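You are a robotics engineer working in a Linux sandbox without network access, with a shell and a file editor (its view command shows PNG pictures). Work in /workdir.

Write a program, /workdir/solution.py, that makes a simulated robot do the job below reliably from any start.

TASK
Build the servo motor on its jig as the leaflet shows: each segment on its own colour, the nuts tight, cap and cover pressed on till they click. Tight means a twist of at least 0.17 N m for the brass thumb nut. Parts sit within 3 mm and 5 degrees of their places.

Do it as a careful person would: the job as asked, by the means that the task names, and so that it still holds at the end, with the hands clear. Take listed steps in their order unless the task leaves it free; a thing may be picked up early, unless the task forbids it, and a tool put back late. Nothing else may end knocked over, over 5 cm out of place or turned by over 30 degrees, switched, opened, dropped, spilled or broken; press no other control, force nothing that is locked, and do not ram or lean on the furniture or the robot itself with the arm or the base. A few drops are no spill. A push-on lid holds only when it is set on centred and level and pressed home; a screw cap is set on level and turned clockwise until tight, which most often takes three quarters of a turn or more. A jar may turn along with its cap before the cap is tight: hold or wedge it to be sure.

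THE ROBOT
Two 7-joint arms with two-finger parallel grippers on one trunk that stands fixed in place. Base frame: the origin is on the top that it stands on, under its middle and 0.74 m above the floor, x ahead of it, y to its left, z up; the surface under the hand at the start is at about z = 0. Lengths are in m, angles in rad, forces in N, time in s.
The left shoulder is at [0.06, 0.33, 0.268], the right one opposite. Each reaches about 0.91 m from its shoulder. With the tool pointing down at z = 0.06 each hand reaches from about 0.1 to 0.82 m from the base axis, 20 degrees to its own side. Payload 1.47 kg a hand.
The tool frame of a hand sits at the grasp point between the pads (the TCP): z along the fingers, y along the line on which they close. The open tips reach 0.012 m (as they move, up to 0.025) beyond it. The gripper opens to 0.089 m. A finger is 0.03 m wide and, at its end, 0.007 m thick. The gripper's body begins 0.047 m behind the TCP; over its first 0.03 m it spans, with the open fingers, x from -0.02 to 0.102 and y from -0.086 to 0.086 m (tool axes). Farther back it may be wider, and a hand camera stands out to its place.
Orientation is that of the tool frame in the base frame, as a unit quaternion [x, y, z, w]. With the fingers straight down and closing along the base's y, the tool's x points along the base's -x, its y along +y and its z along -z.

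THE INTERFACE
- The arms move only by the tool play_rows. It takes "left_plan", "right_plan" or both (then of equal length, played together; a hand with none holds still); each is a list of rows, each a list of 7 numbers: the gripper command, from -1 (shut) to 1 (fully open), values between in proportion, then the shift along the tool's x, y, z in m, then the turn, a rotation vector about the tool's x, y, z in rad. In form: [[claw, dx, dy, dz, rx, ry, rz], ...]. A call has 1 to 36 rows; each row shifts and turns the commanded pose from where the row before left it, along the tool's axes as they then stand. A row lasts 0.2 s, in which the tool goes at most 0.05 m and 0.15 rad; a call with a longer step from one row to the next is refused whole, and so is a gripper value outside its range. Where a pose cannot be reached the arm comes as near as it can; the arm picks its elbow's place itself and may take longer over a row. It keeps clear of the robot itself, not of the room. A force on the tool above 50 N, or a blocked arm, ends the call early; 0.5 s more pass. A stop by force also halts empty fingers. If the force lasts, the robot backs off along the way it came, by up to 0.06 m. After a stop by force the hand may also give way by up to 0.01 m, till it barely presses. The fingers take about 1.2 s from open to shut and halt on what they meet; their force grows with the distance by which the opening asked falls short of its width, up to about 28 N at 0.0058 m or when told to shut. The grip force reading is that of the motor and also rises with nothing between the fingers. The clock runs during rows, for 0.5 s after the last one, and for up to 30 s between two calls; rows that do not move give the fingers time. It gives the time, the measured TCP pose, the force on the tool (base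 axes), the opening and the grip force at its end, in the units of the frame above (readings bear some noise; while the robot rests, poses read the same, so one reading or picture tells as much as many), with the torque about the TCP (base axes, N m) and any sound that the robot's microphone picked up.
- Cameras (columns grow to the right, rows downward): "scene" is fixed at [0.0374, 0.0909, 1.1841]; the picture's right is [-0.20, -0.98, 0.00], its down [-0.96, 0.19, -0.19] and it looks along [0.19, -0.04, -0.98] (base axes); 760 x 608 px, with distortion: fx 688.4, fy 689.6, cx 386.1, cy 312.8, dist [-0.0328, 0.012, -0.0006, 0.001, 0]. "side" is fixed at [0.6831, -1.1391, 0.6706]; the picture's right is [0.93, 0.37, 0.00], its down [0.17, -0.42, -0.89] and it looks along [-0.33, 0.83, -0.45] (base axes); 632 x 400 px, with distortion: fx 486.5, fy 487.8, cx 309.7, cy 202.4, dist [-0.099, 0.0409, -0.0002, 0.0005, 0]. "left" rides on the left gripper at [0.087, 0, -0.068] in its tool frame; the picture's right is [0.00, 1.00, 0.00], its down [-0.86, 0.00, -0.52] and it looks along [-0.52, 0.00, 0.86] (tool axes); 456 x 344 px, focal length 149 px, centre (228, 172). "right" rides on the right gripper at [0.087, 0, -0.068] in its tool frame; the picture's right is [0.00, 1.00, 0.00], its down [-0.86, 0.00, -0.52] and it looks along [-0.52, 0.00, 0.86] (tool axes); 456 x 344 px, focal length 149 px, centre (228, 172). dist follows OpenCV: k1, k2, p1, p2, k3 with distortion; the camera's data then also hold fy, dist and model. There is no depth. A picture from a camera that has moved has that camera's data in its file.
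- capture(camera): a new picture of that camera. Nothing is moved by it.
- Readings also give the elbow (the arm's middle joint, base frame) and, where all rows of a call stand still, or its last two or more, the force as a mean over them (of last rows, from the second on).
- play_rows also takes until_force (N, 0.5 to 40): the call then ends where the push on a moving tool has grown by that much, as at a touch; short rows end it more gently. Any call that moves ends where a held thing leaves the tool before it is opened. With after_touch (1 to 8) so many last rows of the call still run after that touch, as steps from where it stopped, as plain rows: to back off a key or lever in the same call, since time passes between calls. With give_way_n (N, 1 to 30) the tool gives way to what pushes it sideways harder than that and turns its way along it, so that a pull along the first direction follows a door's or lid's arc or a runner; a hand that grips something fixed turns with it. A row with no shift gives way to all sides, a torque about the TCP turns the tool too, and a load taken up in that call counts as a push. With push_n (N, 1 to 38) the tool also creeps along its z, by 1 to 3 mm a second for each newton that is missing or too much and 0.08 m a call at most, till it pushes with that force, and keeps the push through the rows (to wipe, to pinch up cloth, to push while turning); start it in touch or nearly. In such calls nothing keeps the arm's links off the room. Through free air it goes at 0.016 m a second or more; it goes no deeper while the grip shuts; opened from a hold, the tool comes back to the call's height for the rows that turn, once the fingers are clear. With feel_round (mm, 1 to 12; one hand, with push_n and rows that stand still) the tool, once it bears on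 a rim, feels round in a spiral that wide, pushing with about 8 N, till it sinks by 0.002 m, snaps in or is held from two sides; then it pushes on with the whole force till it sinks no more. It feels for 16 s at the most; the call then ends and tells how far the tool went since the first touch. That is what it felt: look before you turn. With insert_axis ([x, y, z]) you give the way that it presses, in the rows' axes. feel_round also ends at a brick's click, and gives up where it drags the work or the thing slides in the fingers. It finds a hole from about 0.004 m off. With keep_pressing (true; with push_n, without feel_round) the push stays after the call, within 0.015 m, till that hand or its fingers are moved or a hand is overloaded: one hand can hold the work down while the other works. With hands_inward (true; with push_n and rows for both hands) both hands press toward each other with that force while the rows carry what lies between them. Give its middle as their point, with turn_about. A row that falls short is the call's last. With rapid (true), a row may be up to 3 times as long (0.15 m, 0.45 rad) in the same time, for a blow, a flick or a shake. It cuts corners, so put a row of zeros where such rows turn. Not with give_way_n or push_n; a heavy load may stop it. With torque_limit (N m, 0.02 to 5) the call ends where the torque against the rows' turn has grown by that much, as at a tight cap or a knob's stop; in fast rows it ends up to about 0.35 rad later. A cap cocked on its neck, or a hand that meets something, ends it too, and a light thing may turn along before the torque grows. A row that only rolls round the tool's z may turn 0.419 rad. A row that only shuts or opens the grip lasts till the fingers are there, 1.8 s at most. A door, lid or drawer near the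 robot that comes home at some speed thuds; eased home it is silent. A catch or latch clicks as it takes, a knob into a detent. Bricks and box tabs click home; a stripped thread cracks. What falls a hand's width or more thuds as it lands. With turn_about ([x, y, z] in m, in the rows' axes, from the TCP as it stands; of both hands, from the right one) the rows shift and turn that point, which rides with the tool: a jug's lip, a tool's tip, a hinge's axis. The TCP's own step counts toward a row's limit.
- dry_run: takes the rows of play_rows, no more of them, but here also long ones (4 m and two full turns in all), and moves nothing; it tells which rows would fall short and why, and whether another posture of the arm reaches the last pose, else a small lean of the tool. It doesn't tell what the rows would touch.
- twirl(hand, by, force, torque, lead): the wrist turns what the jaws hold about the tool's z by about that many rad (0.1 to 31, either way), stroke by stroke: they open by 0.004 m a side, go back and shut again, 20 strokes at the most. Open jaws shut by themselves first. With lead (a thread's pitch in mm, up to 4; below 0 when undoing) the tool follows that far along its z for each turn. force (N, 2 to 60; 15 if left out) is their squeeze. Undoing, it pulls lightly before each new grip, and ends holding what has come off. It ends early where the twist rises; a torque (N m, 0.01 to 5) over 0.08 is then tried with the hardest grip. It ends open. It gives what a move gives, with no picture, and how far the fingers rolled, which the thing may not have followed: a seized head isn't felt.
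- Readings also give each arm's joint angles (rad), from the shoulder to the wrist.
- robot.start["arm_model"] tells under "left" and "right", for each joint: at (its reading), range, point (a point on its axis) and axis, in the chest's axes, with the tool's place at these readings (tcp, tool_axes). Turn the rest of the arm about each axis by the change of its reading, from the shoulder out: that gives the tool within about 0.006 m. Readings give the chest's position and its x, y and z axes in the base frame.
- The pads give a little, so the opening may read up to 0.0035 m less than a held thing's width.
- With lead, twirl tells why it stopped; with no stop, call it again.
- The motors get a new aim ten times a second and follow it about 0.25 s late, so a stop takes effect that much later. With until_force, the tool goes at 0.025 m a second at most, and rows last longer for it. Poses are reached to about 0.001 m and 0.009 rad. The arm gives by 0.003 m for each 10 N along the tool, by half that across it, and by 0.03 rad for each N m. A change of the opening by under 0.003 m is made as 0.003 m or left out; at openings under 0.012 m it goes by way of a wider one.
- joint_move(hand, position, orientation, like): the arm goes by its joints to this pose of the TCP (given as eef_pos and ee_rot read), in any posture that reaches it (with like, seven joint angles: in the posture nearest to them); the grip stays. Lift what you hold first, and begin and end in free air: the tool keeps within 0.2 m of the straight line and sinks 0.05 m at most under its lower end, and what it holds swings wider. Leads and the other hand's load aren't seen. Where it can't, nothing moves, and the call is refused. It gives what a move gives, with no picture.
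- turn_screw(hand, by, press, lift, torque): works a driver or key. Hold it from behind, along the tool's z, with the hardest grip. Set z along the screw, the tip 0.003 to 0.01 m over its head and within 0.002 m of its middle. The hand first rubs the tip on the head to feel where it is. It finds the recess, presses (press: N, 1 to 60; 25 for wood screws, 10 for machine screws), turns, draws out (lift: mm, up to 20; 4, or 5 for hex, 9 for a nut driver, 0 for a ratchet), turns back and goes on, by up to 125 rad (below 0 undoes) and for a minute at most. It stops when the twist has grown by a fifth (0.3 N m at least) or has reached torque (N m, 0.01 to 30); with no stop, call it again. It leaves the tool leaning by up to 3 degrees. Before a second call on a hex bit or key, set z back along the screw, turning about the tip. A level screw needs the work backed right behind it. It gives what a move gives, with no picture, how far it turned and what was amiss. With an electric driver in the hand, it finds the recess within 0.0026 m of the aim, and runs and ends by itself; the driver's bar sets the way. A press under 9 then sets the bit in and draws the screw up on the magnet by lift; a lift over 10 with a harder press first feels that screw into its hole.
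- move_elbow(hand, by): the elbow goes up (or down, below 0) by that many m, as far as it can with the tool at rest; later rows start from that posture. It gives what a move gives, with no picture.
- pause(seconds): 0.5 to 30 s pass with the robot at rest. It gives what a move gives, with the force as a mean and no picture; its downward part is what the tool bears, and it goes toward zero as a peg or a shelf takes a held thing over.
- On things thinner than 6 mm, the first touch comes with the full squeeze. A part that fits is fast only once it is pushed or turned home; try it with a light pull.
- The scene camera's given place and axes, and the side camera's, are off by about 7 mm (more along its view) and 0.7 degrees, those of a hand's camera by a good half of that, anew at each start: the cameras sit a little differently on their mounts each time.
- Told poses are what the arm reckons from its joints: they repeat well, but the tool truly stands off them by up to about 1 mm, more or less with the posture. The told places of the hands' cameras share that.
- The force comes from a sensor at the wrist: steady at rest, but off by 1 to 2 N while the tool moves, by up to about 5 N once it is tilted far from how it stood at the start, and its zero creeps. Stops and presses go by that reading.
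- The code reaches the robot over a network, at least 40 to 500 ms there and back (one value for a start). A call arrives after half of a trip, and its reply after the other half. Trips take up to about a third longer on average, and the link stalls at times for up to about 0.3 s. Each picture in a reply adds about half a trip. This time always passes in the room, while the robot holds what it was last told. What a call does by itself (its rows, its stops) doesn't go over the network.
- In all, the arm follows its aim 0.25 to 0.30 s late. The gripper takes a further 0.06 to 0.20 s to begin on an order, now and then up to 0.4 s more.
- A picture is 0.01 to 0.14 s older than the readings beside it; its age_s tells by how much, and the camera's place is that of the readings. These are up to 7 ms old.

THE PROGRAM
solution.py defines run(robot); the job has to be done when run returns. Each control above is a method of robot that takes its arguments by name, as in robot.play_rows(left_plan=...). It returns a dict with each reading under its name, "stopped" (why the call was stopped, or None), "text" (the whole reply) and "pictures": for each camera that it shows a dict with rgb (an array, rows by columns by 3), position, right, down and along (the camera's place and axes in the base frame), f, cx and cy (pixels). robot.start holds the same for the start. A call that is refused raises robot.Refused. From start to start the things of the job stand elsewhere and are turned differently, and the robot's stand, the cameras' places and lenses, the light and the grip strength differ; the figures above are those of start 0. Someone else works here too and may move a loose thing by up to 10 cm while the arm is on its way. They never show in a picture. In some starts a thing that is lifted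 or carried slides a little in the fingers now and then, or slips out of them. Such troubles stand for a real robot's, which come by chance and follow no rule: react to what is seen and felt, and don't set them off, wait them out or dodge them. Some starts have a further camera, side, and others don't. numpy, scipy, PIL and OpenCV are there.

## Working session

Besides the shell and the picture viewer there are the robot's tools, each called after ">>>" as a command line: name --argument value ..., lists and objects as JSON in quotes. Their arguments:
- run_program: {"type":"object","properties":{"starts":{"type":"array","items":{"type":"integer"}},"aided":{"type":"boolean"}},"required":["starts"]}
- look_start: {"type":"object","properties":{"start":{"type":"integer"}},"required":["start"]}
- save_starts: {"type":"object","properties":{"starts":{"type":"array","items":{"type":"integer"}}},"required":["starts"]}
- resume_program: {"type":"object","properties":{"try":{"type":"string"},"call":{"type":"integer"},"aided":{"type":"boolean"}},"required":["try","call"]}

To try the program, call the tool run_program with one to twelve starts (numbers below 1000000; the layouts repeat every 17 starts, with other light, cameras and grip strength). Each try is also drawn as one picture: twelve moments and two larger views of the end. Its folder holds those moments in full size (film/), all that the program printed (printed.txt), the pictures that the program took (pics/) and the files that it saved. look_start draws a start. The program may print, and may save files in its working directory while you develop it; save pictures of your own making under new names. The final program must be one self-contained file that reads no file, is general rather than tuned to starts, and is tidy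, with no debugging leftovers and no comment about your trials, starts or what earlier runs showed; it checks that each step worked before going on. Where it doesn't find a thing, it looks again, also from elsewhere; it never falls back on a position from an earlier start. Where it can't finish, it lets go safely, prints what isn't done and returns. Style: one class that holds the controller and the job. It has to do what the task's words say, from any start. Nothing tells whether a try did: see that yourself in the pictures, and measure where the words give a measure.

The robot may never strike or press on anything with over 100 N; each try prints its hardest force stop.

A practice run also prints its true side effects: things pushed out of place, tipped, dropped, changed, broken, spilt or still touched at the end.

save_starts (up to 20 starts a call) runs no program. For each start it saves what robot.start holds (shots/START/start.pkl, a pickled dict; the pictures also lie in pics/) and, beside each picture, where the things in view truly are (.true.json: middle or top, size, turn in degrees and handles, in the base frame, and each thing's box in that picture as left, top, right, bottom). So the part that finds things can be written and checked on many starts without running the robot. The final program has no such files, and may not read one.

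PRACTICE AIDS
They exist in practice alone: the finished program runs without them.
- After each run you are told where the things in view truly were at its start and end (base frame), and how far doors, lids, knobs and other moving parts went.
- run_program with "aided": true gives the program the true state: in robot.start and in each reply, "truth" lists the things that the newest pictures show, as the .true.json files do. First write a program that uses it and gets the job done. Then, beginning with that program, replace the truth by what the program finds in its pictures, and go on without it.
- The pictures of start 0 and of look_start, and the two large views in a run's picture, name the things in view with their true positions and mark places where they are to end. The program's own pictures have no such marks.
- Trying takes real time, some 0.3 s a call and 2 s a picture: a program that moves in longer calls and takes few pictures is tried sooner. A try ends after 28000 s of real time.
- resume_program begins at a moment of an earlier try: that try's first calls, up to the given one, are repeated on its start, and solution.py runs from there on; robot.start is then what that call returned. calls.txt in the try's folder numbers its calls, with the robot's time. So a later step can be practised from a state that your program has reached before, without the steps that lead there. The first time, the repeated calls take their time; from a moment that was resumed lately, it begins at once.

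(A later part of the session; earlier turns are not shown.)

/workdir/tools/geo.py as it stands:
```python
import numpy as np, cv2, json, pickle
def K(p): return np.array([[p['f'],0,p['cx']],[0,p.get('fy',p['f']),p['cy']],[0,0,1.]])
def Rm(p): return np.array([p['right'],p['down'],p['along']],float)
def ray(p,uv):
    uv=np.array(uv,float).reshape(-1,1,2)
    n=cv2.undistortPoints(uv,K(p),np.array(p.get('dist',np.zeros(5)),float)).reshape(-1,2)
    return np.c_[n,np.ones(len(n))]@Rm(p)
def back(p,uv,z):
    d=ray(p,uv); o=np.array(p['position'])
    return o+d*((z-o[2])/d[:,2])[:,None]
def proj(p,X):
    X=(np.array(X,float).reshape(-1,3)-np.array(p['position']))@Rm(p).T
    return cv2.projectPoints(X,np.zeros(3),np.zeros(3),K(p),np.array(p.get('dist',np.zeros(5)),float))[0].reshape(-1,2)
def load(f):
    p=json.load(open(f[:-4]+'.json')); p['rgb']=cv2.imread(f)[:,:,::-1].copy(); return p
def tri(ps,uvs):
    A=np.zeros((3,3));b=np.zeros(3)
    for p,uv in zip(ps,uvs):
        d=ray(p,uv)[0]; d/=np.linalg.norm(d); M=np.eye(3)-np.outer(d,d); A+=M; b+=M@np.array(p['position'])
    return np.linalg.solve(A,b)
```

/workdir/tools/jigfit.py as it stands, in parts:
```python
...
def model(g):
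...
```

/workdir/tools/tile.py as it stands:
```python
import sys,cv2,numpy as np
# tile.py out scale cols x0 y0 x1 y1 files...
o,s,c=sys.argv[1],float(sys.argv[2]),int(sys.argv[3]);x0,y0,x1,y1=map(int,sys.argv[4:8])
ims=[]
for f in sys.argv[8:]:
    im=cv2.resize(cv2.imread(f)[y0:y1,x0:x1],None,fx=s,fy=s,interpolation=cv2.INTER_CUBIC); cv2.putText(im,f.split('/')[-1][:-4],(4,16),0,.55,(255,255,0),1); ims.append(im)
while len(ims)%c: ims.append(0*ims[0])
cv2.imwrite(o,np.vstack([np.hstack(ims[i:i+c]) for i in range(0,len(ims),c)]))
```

View /workdir/v/b.png

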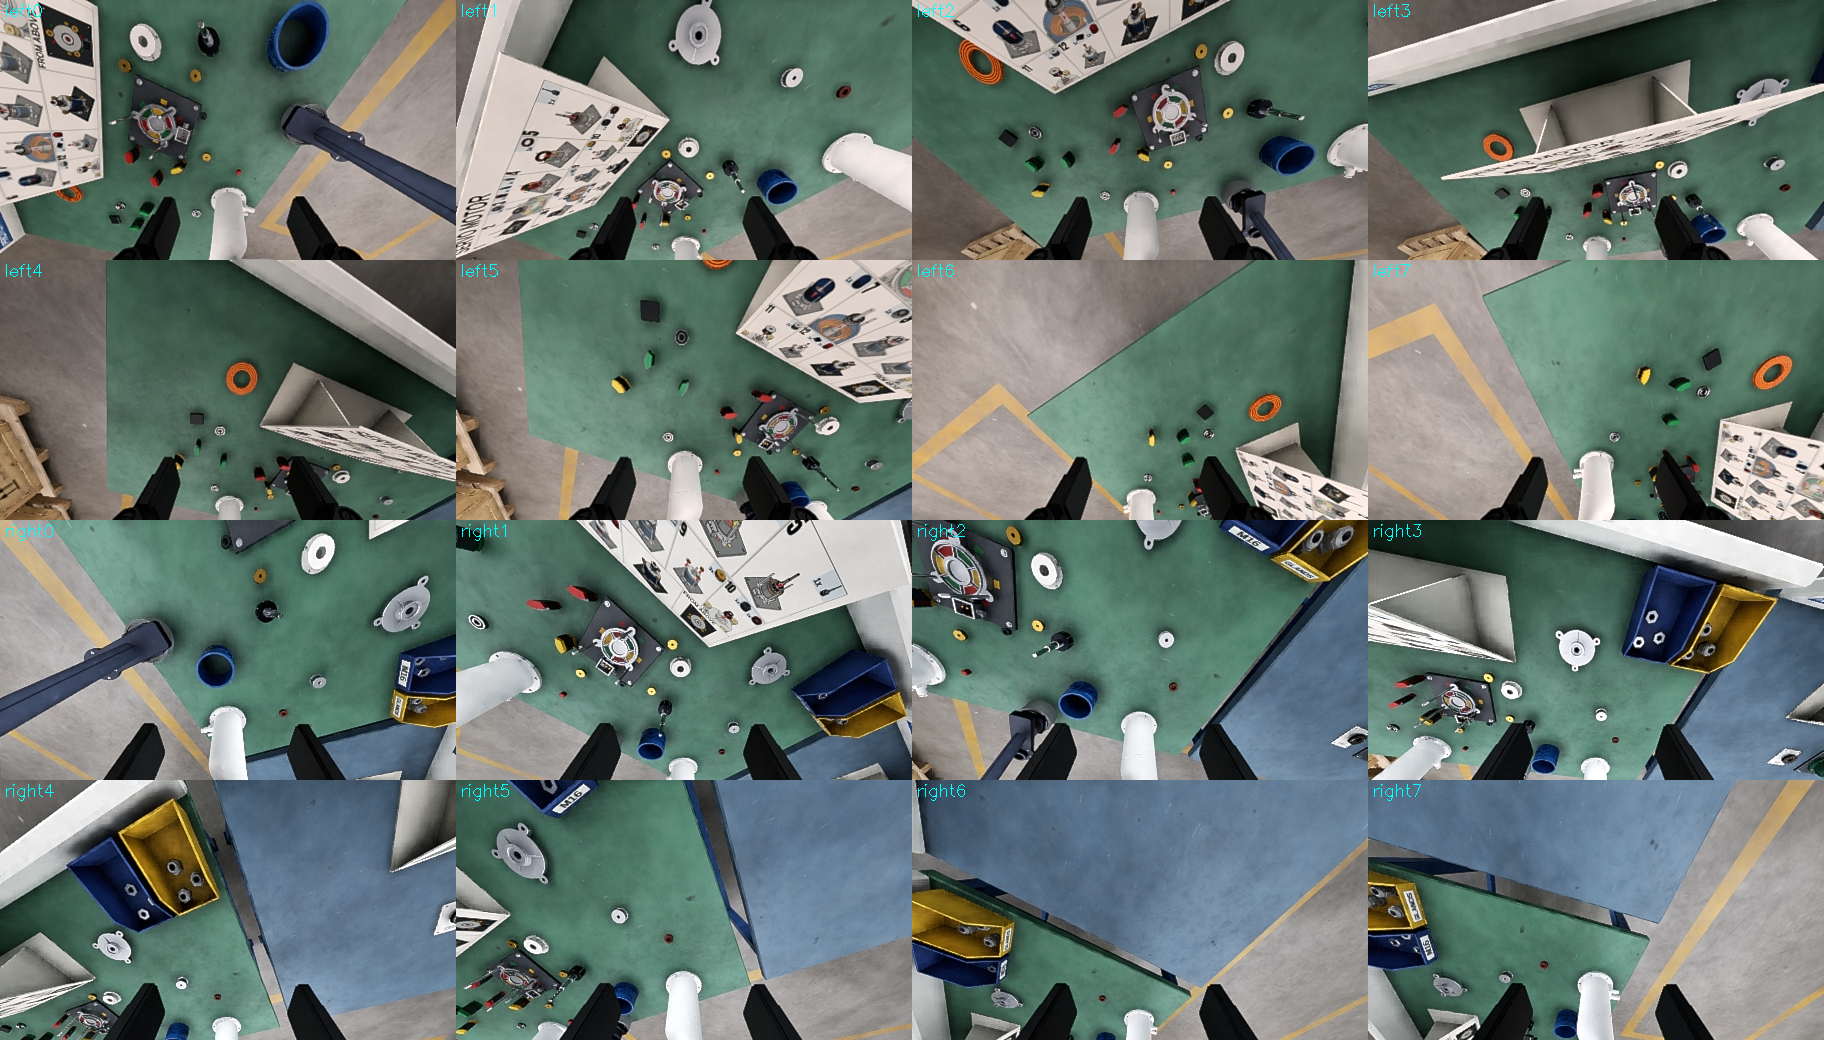

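View /workdir/v/a.png

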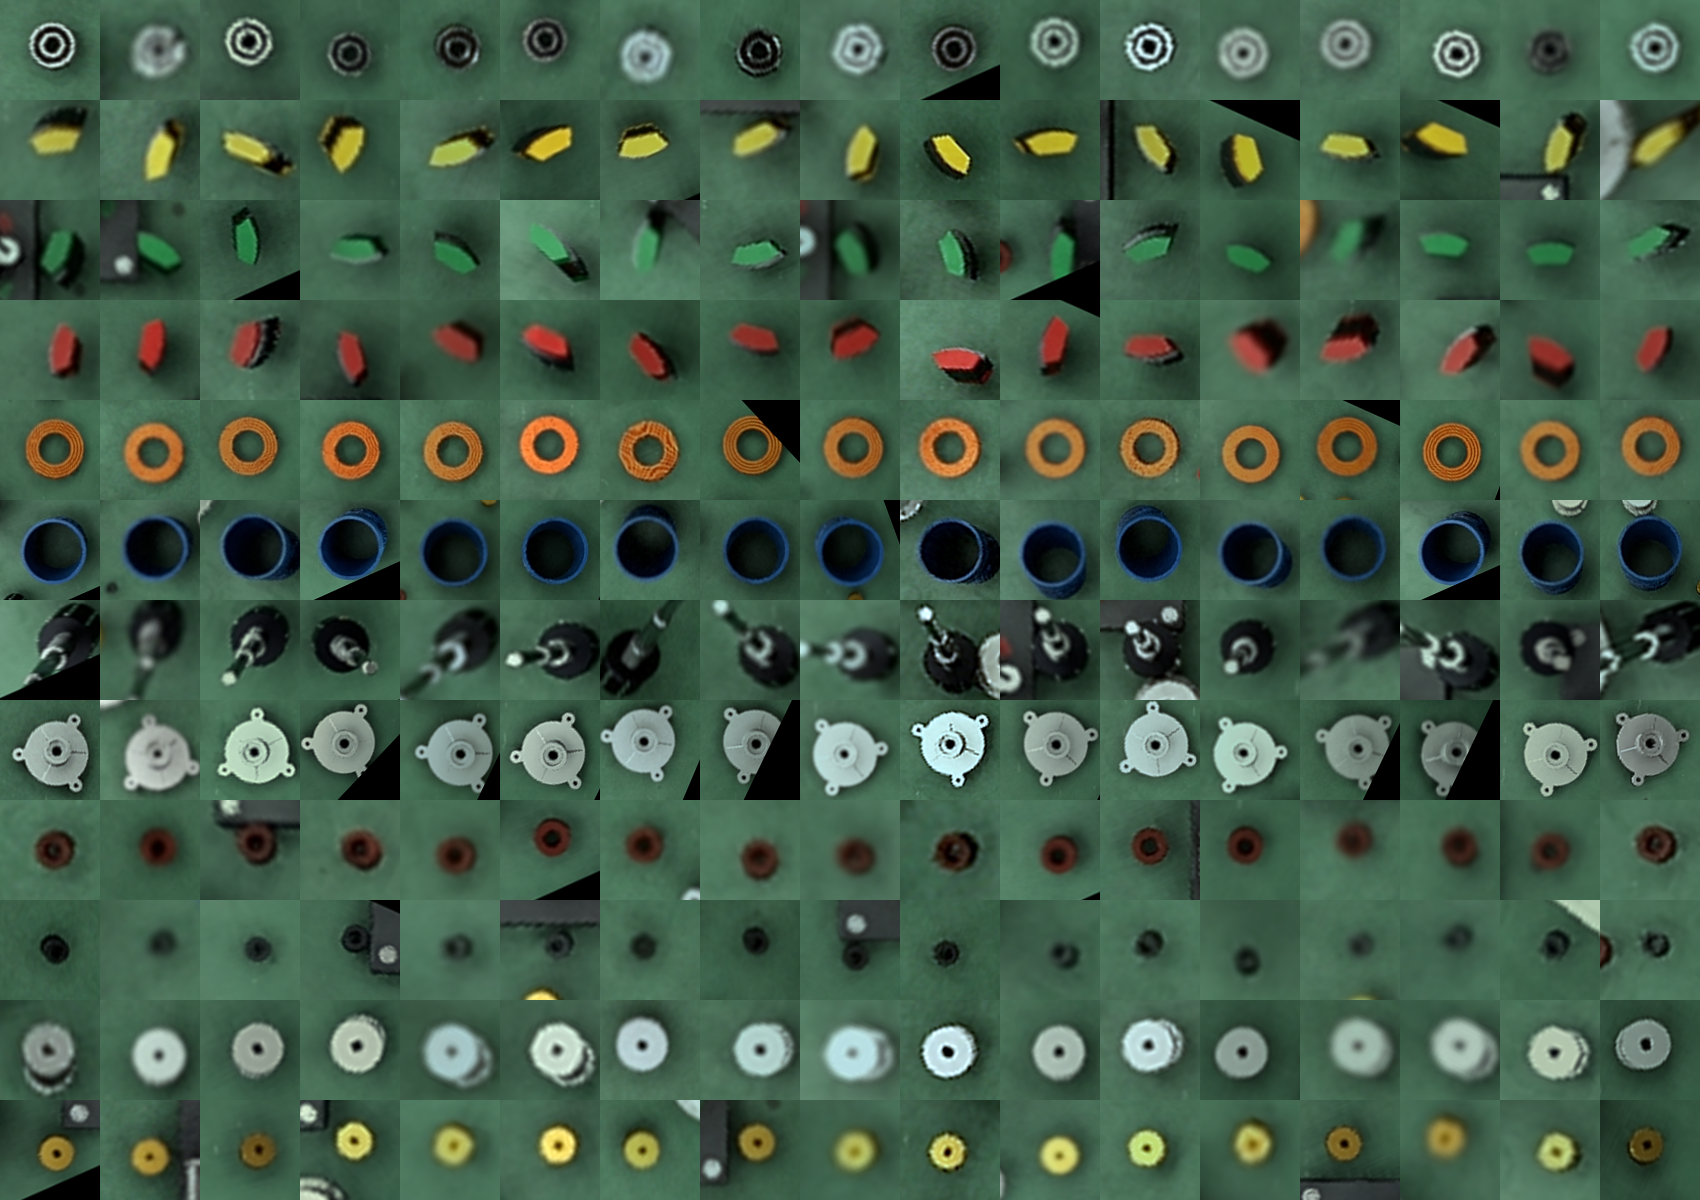

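```bash
cd /workdir; python3 tools/tile.py v/b.png 2.2 2 60 0 400 240 runs/007_start0/left{0,2,5}.png runs/007_start0/right7.png; python3 - <<'E'
import json,pickle
for k in range(10):
    j=json.load(open(f'/workdir/runs/007_start0/left{k}.json')); print(k,j['position'],j['tcp'])
print(j.keys())
s=pickle.load(open('/workdir/shots/0/start.pkl','rb'))
print(s.keys()); print(s['arm_model']['right'])
E
grep -n -i "dry" -r runs/00[2-7]*/printed.txt | head; ls runs/004_start0 runs/010_start0
```

```text
0 [0.2841, 0.0007, 0.2284] [0.3711, 0.0006, 0.1602]
1 [0.3261, 0.0347, 0.218] [0.3579, -0.0458, 0.1498]
2 [0.3526, 0.0109, 0.2177] [0.2888, -0.0472, 0.1496]
3 [0.3705, -0.0184, 0.2189] [0.297, 0.0265, 0.1503]
4 [0.3353, -0.0557, 0.2182] [0.3423, 0.031, 0.1502]
5 [0.3317, -0.1077, 0.1782] [0.3398, 0.0008, 0.1599]
6 [0.3328, 0.1085, 0.179] [0.3407, 0.0008, 0.1604]
7 [0.3421, -0.0371, 0.261] [0.3471, -0.0995, 0.1704]
8 [0.4486, -0.0043, 0.1779] [0.3406, 0.0006, 0.1594]
9 [0.3766, -0.0014, 0.3476] [0.2909, 0.0025, 0.2795]
dict_keys(['position', 'right', 'down', 'along', 'f', 'cx', 'cy', 'age_s', 'tcp', 'q'])
dict_keys(['stopped', 'text', 't', 'left_eef_pos', 'left_ee_rot', 'left_wrist_force', 'left_wrist_torque', 'left_grip_width', 'left_grip_force', 'left_joint angles', 'left_elbow', 'right_eef_pos', 'right_ee_rot', 'right_wrist_force', 'right_wrist_torque', 'right_grip_width', 'right_grip_force', 'right_joint angles', 'right_elbow', 'chest position', 'chest axes', 'pictures', 'arm_model'])
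{'at': [0.3379, 0.04852, 0.19251, 1.64777, -0.00995, 1.44601, -2.60892], 'range': [[-3.05433, 3.05433], [-2.02458, 2.05949], [-3.05433, 3.05433], [-0.05236, 3.15905], [-3.05433, 3.05433], [-1.65806, 3.10669], [-3.05433, 3.05433]], 'point': [[0.06, -0.33, 0.0], [0.06, -0.33, 0.0], [0.0734, -0.3253, 0.2927], [0.1186, -0.2988, 0.2902], [0.4202, -0.1223, 0.3246], [0.4202, -0.1223, 0.3246], [0.4858, -0.0838, 0.2276]], 'axis': [[0.0, 0.0, 1.0], [-0.3315, 0.9434, 0.0], [0.0457, 0.0161, 0.9988], [-0.5058, 0.8626, 0.0093], [0.8554, 0.5029, -0.1241], [-0.5069, 0.862, -0.0007], [0.0006, -0.0004, -1.0]], 'slides': [False, False, False, False, False, False, False], 'tcp': [0.4859, -0.0838, 0.0778], 'tool_axes': [[-1.0, 0.0011, -0.0006], [0.0011, 1.0, -0.0004], [0.0006, -0.0004, -1.0]]}
runs/004_start0:
bear_s.json
bear_s.png
bear_t.json
bear_t.png
calls.txt
cap_s.json
cap_s.png
cap_t.json
cap_t.png
cover_s.json
cover_s.png
cover_t.json
cover_t.png
film
film.png
hous_s.json
hous_s.png
jig_s.json
jig_s.png
nut_s.json
nut_s.png
nut_t.json
nut_t.png
pics
printed.txt
pulley_s.json
pulley_s.png
pulley_t.json
pulley_t.png
ring_s.json
ring_s.png
ring_t.json
ring_t.png
rotor_s.json
rotor_s.png
seal_s.json
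seal_s.png
seal_t.json
seal_t.png
seg2_s.json
seg2_s.png
seg2_t.json
seg2_t.png
seg_s.json
seg_s.png
seg_t.json
seg_t.png
shield_s.json
shield_s.png
shield_t.json
shield_t.png
solution.py
spacer_s.json
spacer_s.png
spacer_t.json
spacer_t.png

runs/010_start0:
bear_o.json
bear_o.png
calls.txt
cap_o.json
cap_o.png
cover_o.json
cover_o.png
cover_t.json
cover_t.png
film
film.png
hous_o.json
hous_o.png
hous_t.json
hous_t.png
nut_o.json
nut_o.png
pics
printed.txt
pulley_o.json
pulley_o.png
ring_t.json
ring_t.png
rotor_o.json
rotor_o.png
rotor_o2.json
rotor_o2.png
seg_o.json
seg_o.png
shield_o.json
shield_o.png
shield_t.json
shield_t.png
solution.py
```

View /workdir/v/b.png

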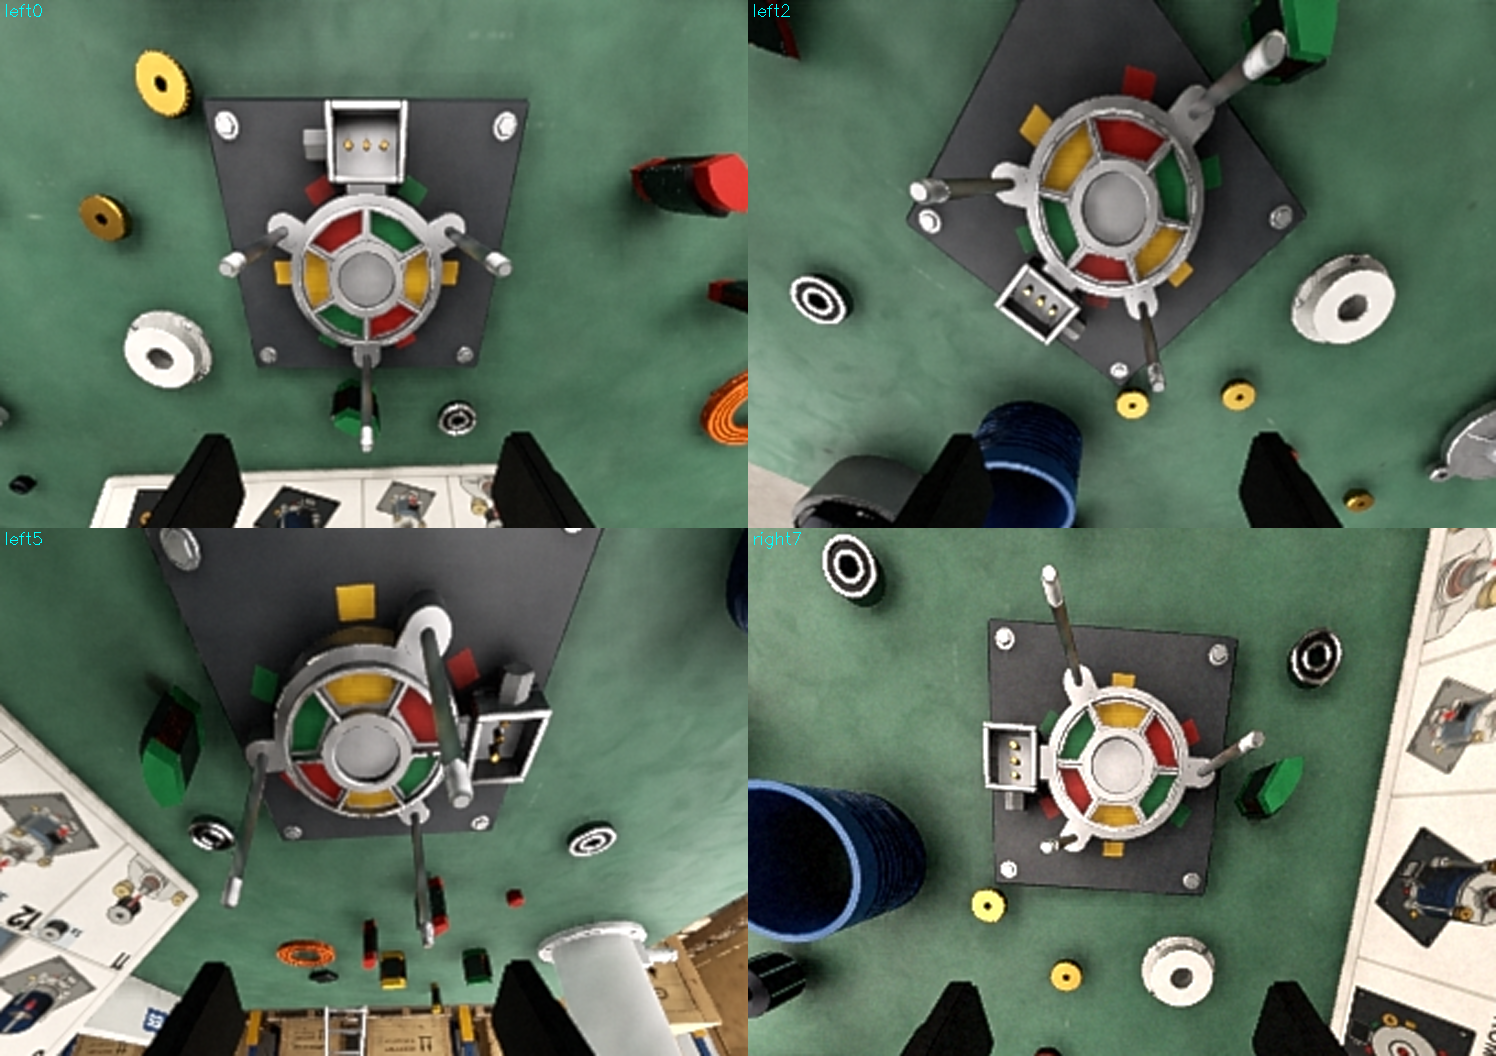

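```bash
cd /workdir; python3 - <<'E'
import numpy as np, json,glob
np.set_printoptions(precision=1,suppress=True,linewidth=200)
n='px0 px1 py t0 t1 tw bx0 bx1 by bz wx0 wx1 wy wr wz br brz sr sz'.split()
for h in ('left','right'):
    x=np.load(f'v/cal_{h}.npy'); print(x[:9]*1000, dict(zip(n,x[9:].round(1).tolist())))
sz={}
for k in range(17):
    for f in glob.glob(f'shots/{k}/pics/*.true.json'):
        for t in json.load(open(f))['things']: sz.setdefault(t['name'],set()).add(tuple(t['size']))
for k,v in sz.items(): print(k,v)
E
python3 tools/tile.py v/b.png 2.5 6 168 30 288 150 runs/004_start0/{bear,cap,cover,nut,pulley,seal,seg2,seg,spacer}_t.png runs/010_start0/{cover,hous,shield}_t.png;python3 tools/tile.py v/c.png 2.5 6 168 90 288 210 runs/010_start0/{bear,cap,cover,nut,pulley,seg}_o.png; python3 -c "
import cv2,numpy as np
cv2.imwrite('v/b.png',np.vstack([cv2.imread('v/b.png'),cv2.imread('v/c.png')]))"
```

```text
[ -0.1   3.4  -2.6   9.8  -8.8  -5.6 339.4   0.1  -2.1] {'px0': -88.4, 'px1': 72.4, 'py': 85.4, 't0': 49.1, 't1': 59.4, 'tw': 7.3, 'bx0': -83.6, 'bx1': -51.3, 'by': 19.0, 'bz': 36.4, 'wx0': -76.7, 'wx1': 60.5, 'wy': 73.7, 'wr': 5.9, 'wz': 13.6, 'br': 46.3, 'brz': 28.6, 'sr': 25.1, 'sz': 29.7}
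[ -0.9  -0.8   4.6   0.9   1.2  -3.4 340.9  -0.   -2. ] {'px0': -87.4, 'px1': 71.5, 'py': 84.3, 't0': 48.8, 't1': 58.8, 'tw': 7.1, 'bx0': -82.8, 'bx1': -51.4, 'by': 18.8, 'bz': 35.5, 'wx0': -76.2, 'wx1': 60.1, 'wy': 73.1, 'wr': 5.8, 'wz': 12.6, 'br': 45.8, 'brz': 27.7, 'sr': 24.9, 'sz': 29.1}
motor bearing {(0.032, 0.032, 0.01)}
yellow stator segment {(0.018, 0.04, 0.051)}
green stator segment {(0.018, 0.04, 0.051)}
red stator segment {(0.018, 0.04, 0.051)}
orange bus ring {(0.08, 0.08, 0.01)}
blue stator housing {(0.092, 0.092, 0.068)}
servo rotor {(0.042, 0.042, 0.139)}
front shield {(0.111, 0.109, 0.027)}
brown lip seal {(0.026, 0.026, 0.01)}
black shaft spacer {(0.018, 0.018, 0.01)}
toothed pulley {(0.035, 0.035, 0.022)}
brass thumb nut {(0.024, 0.024, 0.014)}
```

View /workdir/v/b.png

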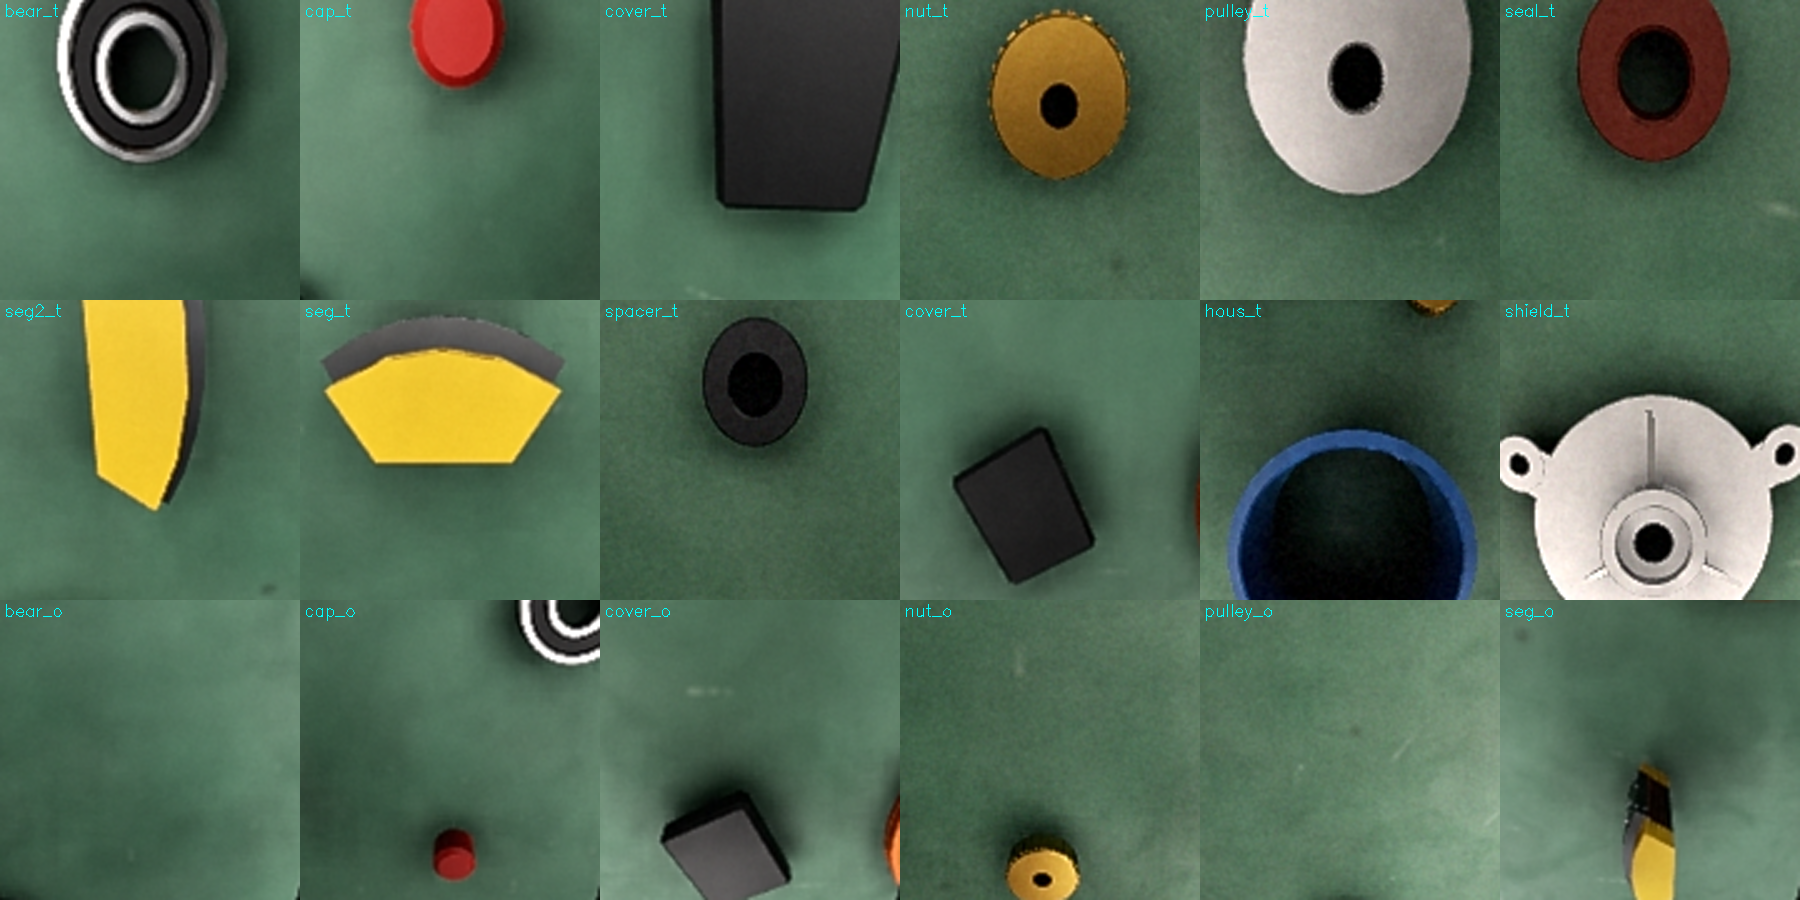

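```bash
mkdir -p /workdir/src && cd /workdir
cat > src/a_head.py <<'E'
"""Builds the servo motor on its jig, working from the two hand cameras and the wrist force sensors."""
import itertools
from types import SimpleNamespace as Record

import cv2
import numpy as np
from scipy.ndimage import maximum_filter
from scipy.optimize import least_squares
from scipy.spatial.transform import Rotation

MM = 0.001
DEG = np.pi / 180


# ---------------------------------------------------------------- geometry

def ramp(x, zero, one):
    return np.clip((x - zero) / (one - zero), 0, 1)


def wrap(angle):
    return (angle + np.pi) % (2 * np.pi) - np.pi


def heading(angle):
    return np.array([np.cos(angle), np.sin(angle)])


def norm(vector):
    return float(np.linalg.norm(vector))


def circle(radius, z, count=24, centre=(0, 0)):
    """Points of a level circle given in mm, as rows of x, y, z (m) and the outward normal."""
    normal = heading(np.arange(count) * 2 * np.pi / count).T
    return np.c_[(radius * normal + centre) * MM, np.full(count, z * MM), normal]


def polygon(corners, z, step):
    """The same for an anticlockwise polygon, with a point about every `step` mm."""
    corners, rows = np.array(corners, float), []
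    for a, b in zip(corners, np.roll(corners, -1, 0)):
        count = max(1, round(norm(b - a) / step))
        along = (b - a) / norm(b - a)
        for share in (np.arange(count) + 1) / (count + 1):
            rows.append([*(a + share * (b - a)) * MM, z * MM, along[1], -along[0]])
    return np.array(rows)


def box(x0, x1, y0, y1, z, step):
    return polygon([(x0, y0), (x1, y0), (x1, y1), (x0, y1)], z, step)


def placed(points, poses):
    """Model points as they stand at one pose (x, y, yaw) or at each of an array of poses."""
    x, y, yaw = np.moveaxis(np.asarray(poses, float), -1, 0)[..., None]
    c, s = np.cos(yaw), np.sin(yaw)
    px, py, pz, nx, ny = points.T
    return np.stack([x + c * px - s * py, y + s * px + c * py, pz + 0 * x, c * nx - s * ny, s * nx + c * ny], -1)


def around(points, angles):
    return np.vstack([placed(points, (0, 0, angle)) for angle in angles])


# ---------------------------------------------------------------- the things

RODS = np.array([0, 120, 240]) * DEG
POCKETS = (30 + 60 * np.arange(6)) * DEG
COLOURS = ('red', 'yellow', 'green')
SEGMENT_CAP = [(-9, -11), (0.6, -17), (4.2, -8.5), (5, 0), (4.2, 8.5), (0.6, 17), (-9, 11)]
SEGMENT_CORE = [(-9, -11.5), (3.5, -20), (7.7, -10.5), (9, 0), (7.7, 10.5), (3.5, 20), (-9, 11.5)]


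def shape(outline, marks, count=1, period=0, top=None):
    """A thing's outline, its coloured marks, how many there are and after which turn it looks alike."""
    return Record(outline=outline, marks=marks, count=count, period=period,
                  radius=float(np.hypot(*outline[:, :2].T).max()), top=top or float(outline[:, 2].max()))


def face(z, *radii):
    return np.vstack([circle(radius, z, 12) for radius in radii])


def segment_shape(colour):
    cap = polygon(np.array(SEGMENT_CAP) * (0.5, 0.7) - (1, 0), 51, 4)
    return shape(polygon(SEGMENT_CORE, 46, 5), [(colour, cap)], count=2, period=2 * np.pi, top=51 * MM)


SHAPES = {
    'housing': shape(circle(46, 68, 32), [('blue', circle(43.5, 68, 32))]),
    'ring': shape(circle(40, 10, 32), [('orange', face(10, 27, 35))]),
    'shield': shape(np.vstack([around(circle(46, 12, 24)[2:7], RODS), around(circle(8, 12, 8, (54, 0))[[0, 1, 7]], RODS)]),
                    [('light', face(13, 28, 40)), ('light', around(circle(5, 12, 6, (53, 0)), RODS))],
                    period=2 * np.pi / 3, top=27 * MM),
    'stand': shape(circle(26, 14), [('light', face(22, 12, 18))], top=24 * MM),
    'rotor': shape(circle(21, 40), [('dark', face(25, 8, 15))], top=139 * MM),
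    **{colour + ' segment': segment_shape(colour) for colour in COLOURS},
    'nut': shape(circle(12, 14), [('brass', face(14, 6, 9))], count=3),
    'seal': shape(circle(13, 10), [('brown', face(10, 9, 10.5))]),
    'cap': shape(circle(7.8, 14, 16), [('red', face(12, 2, 4))]),
    'pulley': shape(circle(17.4, 22), [('light', face(22, 8, 11, 14))]),
    'cover': shape(box(-17, 17, -20, 20, 14, 6), [('dark', box(-11, 11, -14, 14, 14, 7)), ('dark', face(14, 4))], period=np.pi),
    'bearing': shape(circle(16, 10), [('steel', face(10, 8, 11, 14))], count=2),
    'spacer': shape(circle(9, 10, 16), [('dark', face(8, 3, 6))]),
}
JIG = shape(box(-88, 72, -85, 85, 12, 14),
            [('dark', np.vstack([box(-60, 50, -76, 76, 12, 20), box(40, 64, -60, 60, 12, 30)])),
             ('light', np.vstack([circle(43, 30), circle(19, 33, 12)])),
             ('light', box(-82, -52.5, -17.7, 17.7, 36, 8)),
             ('vivid', around(np.vstack([circle(2, 12, 3, (54, 0)), circle(2, 28, 3, (31, 0))]), POCKETS))],
            period=2 * np.pi, top=117 * MM)
E
cat > src/b_vision.py <<'E'


# ---------------------------------------------------------------- pictures

CELL = 3 * MM
CORNER = np.array([-0.3, -1.11])
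CELLS = (420, 740)
MAT = np.array([75, 120, 92], 'f4')


def make_view(picture, mount):
    """A picture in colours that are measured against the mat round about, with its camera."""
    rgb = picture['rgb'].astype('f4')
    r, g, b = rgb.transpose(2, 0, 1)
    greenish = (g > 1.15 * r) & (g > 1.04 * b) & (g > 35)
    usual = np.median(rgb[greenish], 0) if greenish.sum() > 500 else MAT
    ratio = cv2.GaussianBlur(rgb, (0, 0), 0.8) / usual
    level = ratio.mean(2)
    mat = (np.ptp(ratio, axis=2) < 0.16 * level) & (level > 0.45) & (level < 1.7)
    mat = cv2.erode(mat.astype('f4'), np.ones((3, 3)))[..., None]
    local = (cv2.GaussianBlur(mat * rgb, (0, 0), 9) + 0.03 * usual) / (cv2.GaussianBlur(mat, (0, 0), 9)[..., None] + 0.03)
    rows, columns = np.indices(level.shape)
    axes = np.array([picture['right'], picture['down'], picture['along']], float)
    rays = np.dstack([columns - picture['cx'], rows - picture['cy'], np.full(level.shape, picture['f'])]) @ axes
    steepness = np.clip(-rays[..., 2] / np.linalg.norm(rays, axis=2), 0, 1)
    clear_of_fingers = rows < 1.13 * picture['cy'] + 60 * ramp(abs(columns - picture['cx']), 100, 190)
    return Record(rgb=rgb / local.astype('f4') * MAT, raw=rgb / usual * MAT, mount=mount, axes=axes,
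                  position=np.array(picture['position']), f=picture['f'], centre=np.array([picture['cx'], picture['cy']]),
                  weight=(steepness ** 4 * clear_of_fingers).astype('f4'))


def likeness(rgb, name):
    """From 0 to 1: how much each of these colours is like the named one."""
    r, g, b = np.moveaxis(rgb, -1, 0)
    total = r + g + b + 30
    u, v, level = (r - g) / total, (b - (r + g) / 2) / total, (r + g + b) / MAT.sum()
    tint = np.hypot(u + 0.157 * level / (level + 0.105), v + 0.017)
    if name == 'mat':
        return ramp(tint, 0.13, 0.04) * ramp(level, 0.4, 0.8) * ramp(level, 1.7, 1.25)
    if name == 'solid':
        return 1 - likeness(rgb, 'mat')
    grey = ramp(np.hypot(u + 0.02, v), 0.14, 0.08)
    if name == 'steel':
        return grey * np.maximum(ramp(tint, 0.03, 0.08), ramp(level, 0.7, 0.4))
    if name == 'light':
        return grey * ramp(level, 0.95, 1.4)
    if name == 'dark':
        return ramp(level, 0.95, 0.6) * ramp(np.hypot(u + 0.05, v), 0.18, 0.1) * ramp(tint + 0.25 * (1 - level), 0.06, 0.15)
    if name == 'blue':
        return ramp(v, 0.06, 0.2)
    if name == 'green':
        return ramp(u, -0.19, -0.3) * ramp(level, 0.3, 0.55)
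    if name == 'vivid':
        return np.max([likeness(rgb, colour) for colour in COLOURS], 0)
    hue, strength = np.arctan2(-v, u + 0.05) / DEG, np.hypot(u + 0.05, v)
    low, high, least = {'red': (10, 38, 0.3), 'brown': (10, 45, 0.17), 'orange': (38, 58, 0.28),
                        'brass': (56, 100, 0.17), 'yellow': (58, 95, 0.24)}[name]
    return ramp(hue, low - 8, low) * ramp(hue, high + 8, high) * ramp(strength, 0.5 * least, least)


def camera_matrix(view, mount=None):
    """The 3 by 4 projection of a view, set right by what is known of the camera's mount."""
    mount = view.mount if mount is None else mount
    lens = np.array([[view.f, 0, view.centre[0]], [0, view.f, view.centre[1]], [0, 0, 1]])
    return lens @ Rotation.from_rotvec(mount[3:]).as_matrix() @ np.c_[view.axes, -view.axes @ view.position - mount[:3]]


def project(view, points, mount=None):
    matrix = camera_matrix(view, mount)
    image = points[..., :3] @ matrix[:, :3].T + matrix[:, 3]
    return image[..., :2] / np.maximum(image[..., 2:], 1e-3)


def sample(image, pixels, method=cv2.INTER_LINEAR):
    grid = np.clip(pixels, -99, 9999).reshape(-1, pixels.shape[-2], 2).astype('f4')
    return cv2.remap(image, grid, None, method).reshape(pixels.shape[:-1] + image.shape[2:])


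def from_above(view, image, z):
    """An image of this view laid on the map of the bench, as if all of it lay at the height z."""
    plane = np.array([[0, CELL, CORNER[0]], [CELL, 0, CORNER[1]], [0, 0, z], [0, 0, 1]])
    return cv2.warpPerspective(image, camera_matrix(view) @ plane, CELLS[::-1], flags=cv2.INTER_LINEAR | cv2.WARP_INVERSE_MAP)


def cell_of(xy):
    return np.clip(np.round((xy[..., :2] - CORNER) / CELL).astype(int), 0, np.array(CELLS) - 1)


def mosaic(views, colour, z):
    total, weights = 0, 1e-3
    for view in views:
        weight = view.weight / view.position[2] ** 2
        total = total + from_above(view, likeness(view.rgb, colour) * weight, z)
        weights = weights + from_above(view, weight, z)
    return (total / (weights + 0.05)).astype('f4')


def ring_mean(image, inner, outer):
    reach = int(outer / CELL) + 1
    distance = CELL * np.hypot(*np.mgrid[-reach:reach + 1, -reach:reach + 1])
    kernel = ramp(distance, inner - CELL, inner) * ramp(distance, outer + CELL, outer)
    return cv2.filter2D(image, -1, (kernel / kernel.sum()).astype('f4'))


def silhouette(view, points):
    """Outline points as the camera sees them against the bench: those that face it lie at the foot."""
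    facing = ((view.position[:2] - points[..., :2]) * points[..., 3:]).sum(-1) > 0
    points = points.copy()
    points[..., 2] *= ~facing
    return points


def match(views, model, poses):
    """From 0 to 1 for each pose: how well the views show this thing standing there."""
    scores, weights = [], []
    outline = placed(model.outline, poses)
    for view in views:
        middle = np.r_[poses[:, :2].mean(0), 0]
        distance = norm(view.position - middle)
        weight = sample(view.weight, project(view, outline[len(poses) // 2])).mean() / distance ** 2
        if weight < 0.05:
            continue
        edge = silhouette(view, outline)
        step = np.dstack([edge[..., 3:], 0 * edge[..., :1]]) * max(2 * MM, 1.4 * distance / view.f)
        mat = likeness(view.rgb, 'mat')
        contrast = sample(mat, project(view, edge[..., :3] + step)) - sample(mat, project(view, edge[..., :3] - step))
        colours = [sample(likeness(view.rgb, colour), project(view, placed(points, poses))).mean(-1) for colour, points in model.marks]
        scores.append(np.clip(contrast, 0, 1).mean(-1) * np.prod(colours, 0) ** (1 / len(colours)))
        weights.append(weight)
    if not scores:
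        return np.zeros(len(poses))
    scores = np.array(scores)
    weights = np.array(weights)[:, None] * (0.25 + scores)
    return (weights * scores).sum(0) / weights.sum(0)


def settle(views, model, xy):
    """The best matching pose near a place, and its score."""
    yaws = np.arange(0, model.period, min(15 * DEG, 10 * MM / model.radius)) if model.period else np.zeros(1)
    pose, step = np.r_[xy, 0], max(2 * MM, model.radius / 20)
    for _ in range(3):
        shifts = step * np.arange(-2, 3)
        poses = pose + np.array(list(itertools.product(shifts, shifts, yaws)))
        scores = match(views, model, poses)
        pose, step = poses[scores.argmax()], step / 2
        yaws = step / model.radius * np.arange(-2, 3) * 2 if model.period else yaws
    return pose, float(scores.max())


def sightings(views, model, allowed, most=8):
    """Likely places of a thing within the allowed cells, as (score, pose), the best first."""
    colour, points = model.marks[0]
    radii = np.hypot(*points[:, :2].T)
    inner = radii.min() if radii.min() > 20 * MM else 0
    outer = model.radius + 4 * MM
    coloured = mosaic(views, colour, points[0, 2])
    promise = (ring_mean(coloured, inner, radii.max()) - 0.7 * ring_mean(coloured, outer, outer + 5 * MM))
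    promise = promise * ring_mean(mosaic(views, 'mat', 0), outer, outer + 12 * MM) * allowed
    peaks = np.argwhere((promise == maximum_filter(promise, 7)) & (promise > 0.02))
    peaks = peaks[np.argsort(-promise[tuple(peaks.T)])[:most]]
    found = [settle(views, model, CORNER + CELL * peak)[::-1] for peak in peaks]
    return sorted(found, key=lambda sighting: -sighting[0])
E
cat > tools/build.py <<'E'
import glob
s=''.join(open(f).read() for f in sorted(glob.glob('/workdir/src/[a-z]_*.py')))
open('/workdir/job.py','w').write(s); print(len(s.split('\n')),'lines')
E
cat > tools/off.py <<'E'
import sys,glob,re,json,time; sys.path[:0]=['/workdir','/workdir/tools']
import numpy as np, cv2
from geo import load
import job
from job import *
np.set_printoptions(precision=1,suppress=True,linewidth=200)
NAME={'bearing':'bearing','yellow':'yellow segment','green':'green segment','red stator':'red segment','ring':'ring','housing':'housing','rotor':'rotor','shield':'shield','seal':'seal','spacer':'spacer','pulley':'pulley','nut':'nut','cover':'cover','cap':'cap'}
def kind(n): return next((v for k,v in NAME.items() if k in n),n)
def tpose(t):
    k=kind(t['name']); c=np.array(t['centre'][:2]); y=t['yaw']*DEG
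    if k=='shield': y+=np.pi/2; c=c-0.0087*heading(y)
    return np.r_[c,y]
def truth(lay):
    out=[]
    for f in glob.glob(f'/workdir/shots/{lay}/pics/*.true.json'):
        for t in json.load(open(f))['things']:
            k,p=kind(t['name']),tpose(t)
            if not any(k==a and norm(p[:2]-b[:2])<0.003 for a,b in out): out.append((k,p))
    return out
SETS=sorted([(int(re.findall(r'start(\d+)',d)[0])%17,d) for d in glob.glob('/workdir/runs/00[89]_*')])
def views(d):
    m={h:np.zeros(6) for h in('left','right')}
    return m,{h:[make_view(load(f'{d}/{h}{k}.png'),m[h]) for k in range(8)] for h in m}
E
python3 tools/build.py; cat > /tmp/t1.py <<'E'
import sys; sys.path.insert(0,'/workdir/tools')
from off import *
ims=[]
for lay,d in SETS:
    t0=time.time(); m,V=views(d); vs=V['left']+V['right']; t1=time.time()
    s=sightings(vs,JIG,np.ones(CELLS),most=4)
    print(lay,round(t1-t0,1),round(time.time()-t1,1),[(round(a,2),(p*[1000,1000,57.3]).round(0).tolist()) for a,p in s[:2]], [round(norm(s[0][1][:2]-[.06,y]),2) for y in (.33,-.33)])
E
python3 /tmp/t1.py
```

```text
275 lines
0 0.9 2.7 [(0.26, [343.0, 0.0, -1.0]), (0.0, [126.0, -121.0, 282.0])] [0.43, 0.44]
1 0.8 2.7 [(0.19, [337.0, 147.0, 0.0]), (0.02, [327.0, 249.0, 92.0])] [0.33, 0.55]
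2 0.8 2.3 [(0.23, [346.0, -96.0, 0.0]), (0.01, [-6.0, 37.0, 351.0])] [0.51, 0.37]
3 0.7 2.1 [(0.3, [343.0, -144.0, 0.0]), (0.0, [-23.0, -50.0, -9.0])] [0.55, 0.34]
4 0.8 1.9 [(0.32, [414.0, -219.0, 45.0]), (0.0, [-57.0, -17.0, 310.0])] [0.65, 0.37]
5 0.7 2.3 [(0.19, [340.0, -143.0, 0.0]), (0.01, [-26.0, -38.0, 89.0])] [0.55, 0.34]
6 0.7 2.7 [(0.21, [343.0, -45.0, 1.0]), (0.0, [376.0, -262.0, 220.0])] [0.47, 0.4]
7 0.7 2.2 [(0.24, [342.0, -243.0, 0.0]), (0.01, [-86.0, 26.0, 131.0])] [0.64, 0.29]
8 0.7 2.6 [(0.27, [346.0, 45.0, 0.0]), (0.01, [398.0, 449.0, 6.0])] [0.4, 0.47]
9 0.8 2.4 [(0.33, [342.0, -252.0, 0.0]), (0.01, [-24.0, 32.0, 274.0])] [0.65, 0.29]
10 0.7 2.0 [(0.19, [293.0, -141.0, 1.0]), (0.0, [97.0, -601.0, 11.0])] [0.53, 0.3]
11 0.8 2.7 [(0.3, [340.0, -48.0, 361.0]), (0.02, [344.0, -136.0, 3.0])] [0.47, 0.4]
12 0.8 2.3 [(0.19, [337.0, -149.0, 0.0]), (0.0, [-23.0, -32.0, 74.0])] [0.55, 0.33]
13 0.8 2.5 [(0.17, [336.0, -144.0, 0.0]), (0.0, [-29.0, -50.0, -9.0])] [0.55, 0.33]
14 0.8 2.6 [(0.21, [287.0, -92.0, 0.0]), (0.02, [313.0, -20.0, 35.0])] [0.48, 0.33]
15 0.7 2.7 [(0.23, [342.0, -98.0, 1.0]), (0.02, [248.0, -100.0, 182.0])] [0.51, 0.36]
16 0.9 2.5 [(0.19, [340.0, -99.0, 0.0]), (0.0, [129.0, -313.0, 34.0])] [0.51, 0.36]
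```

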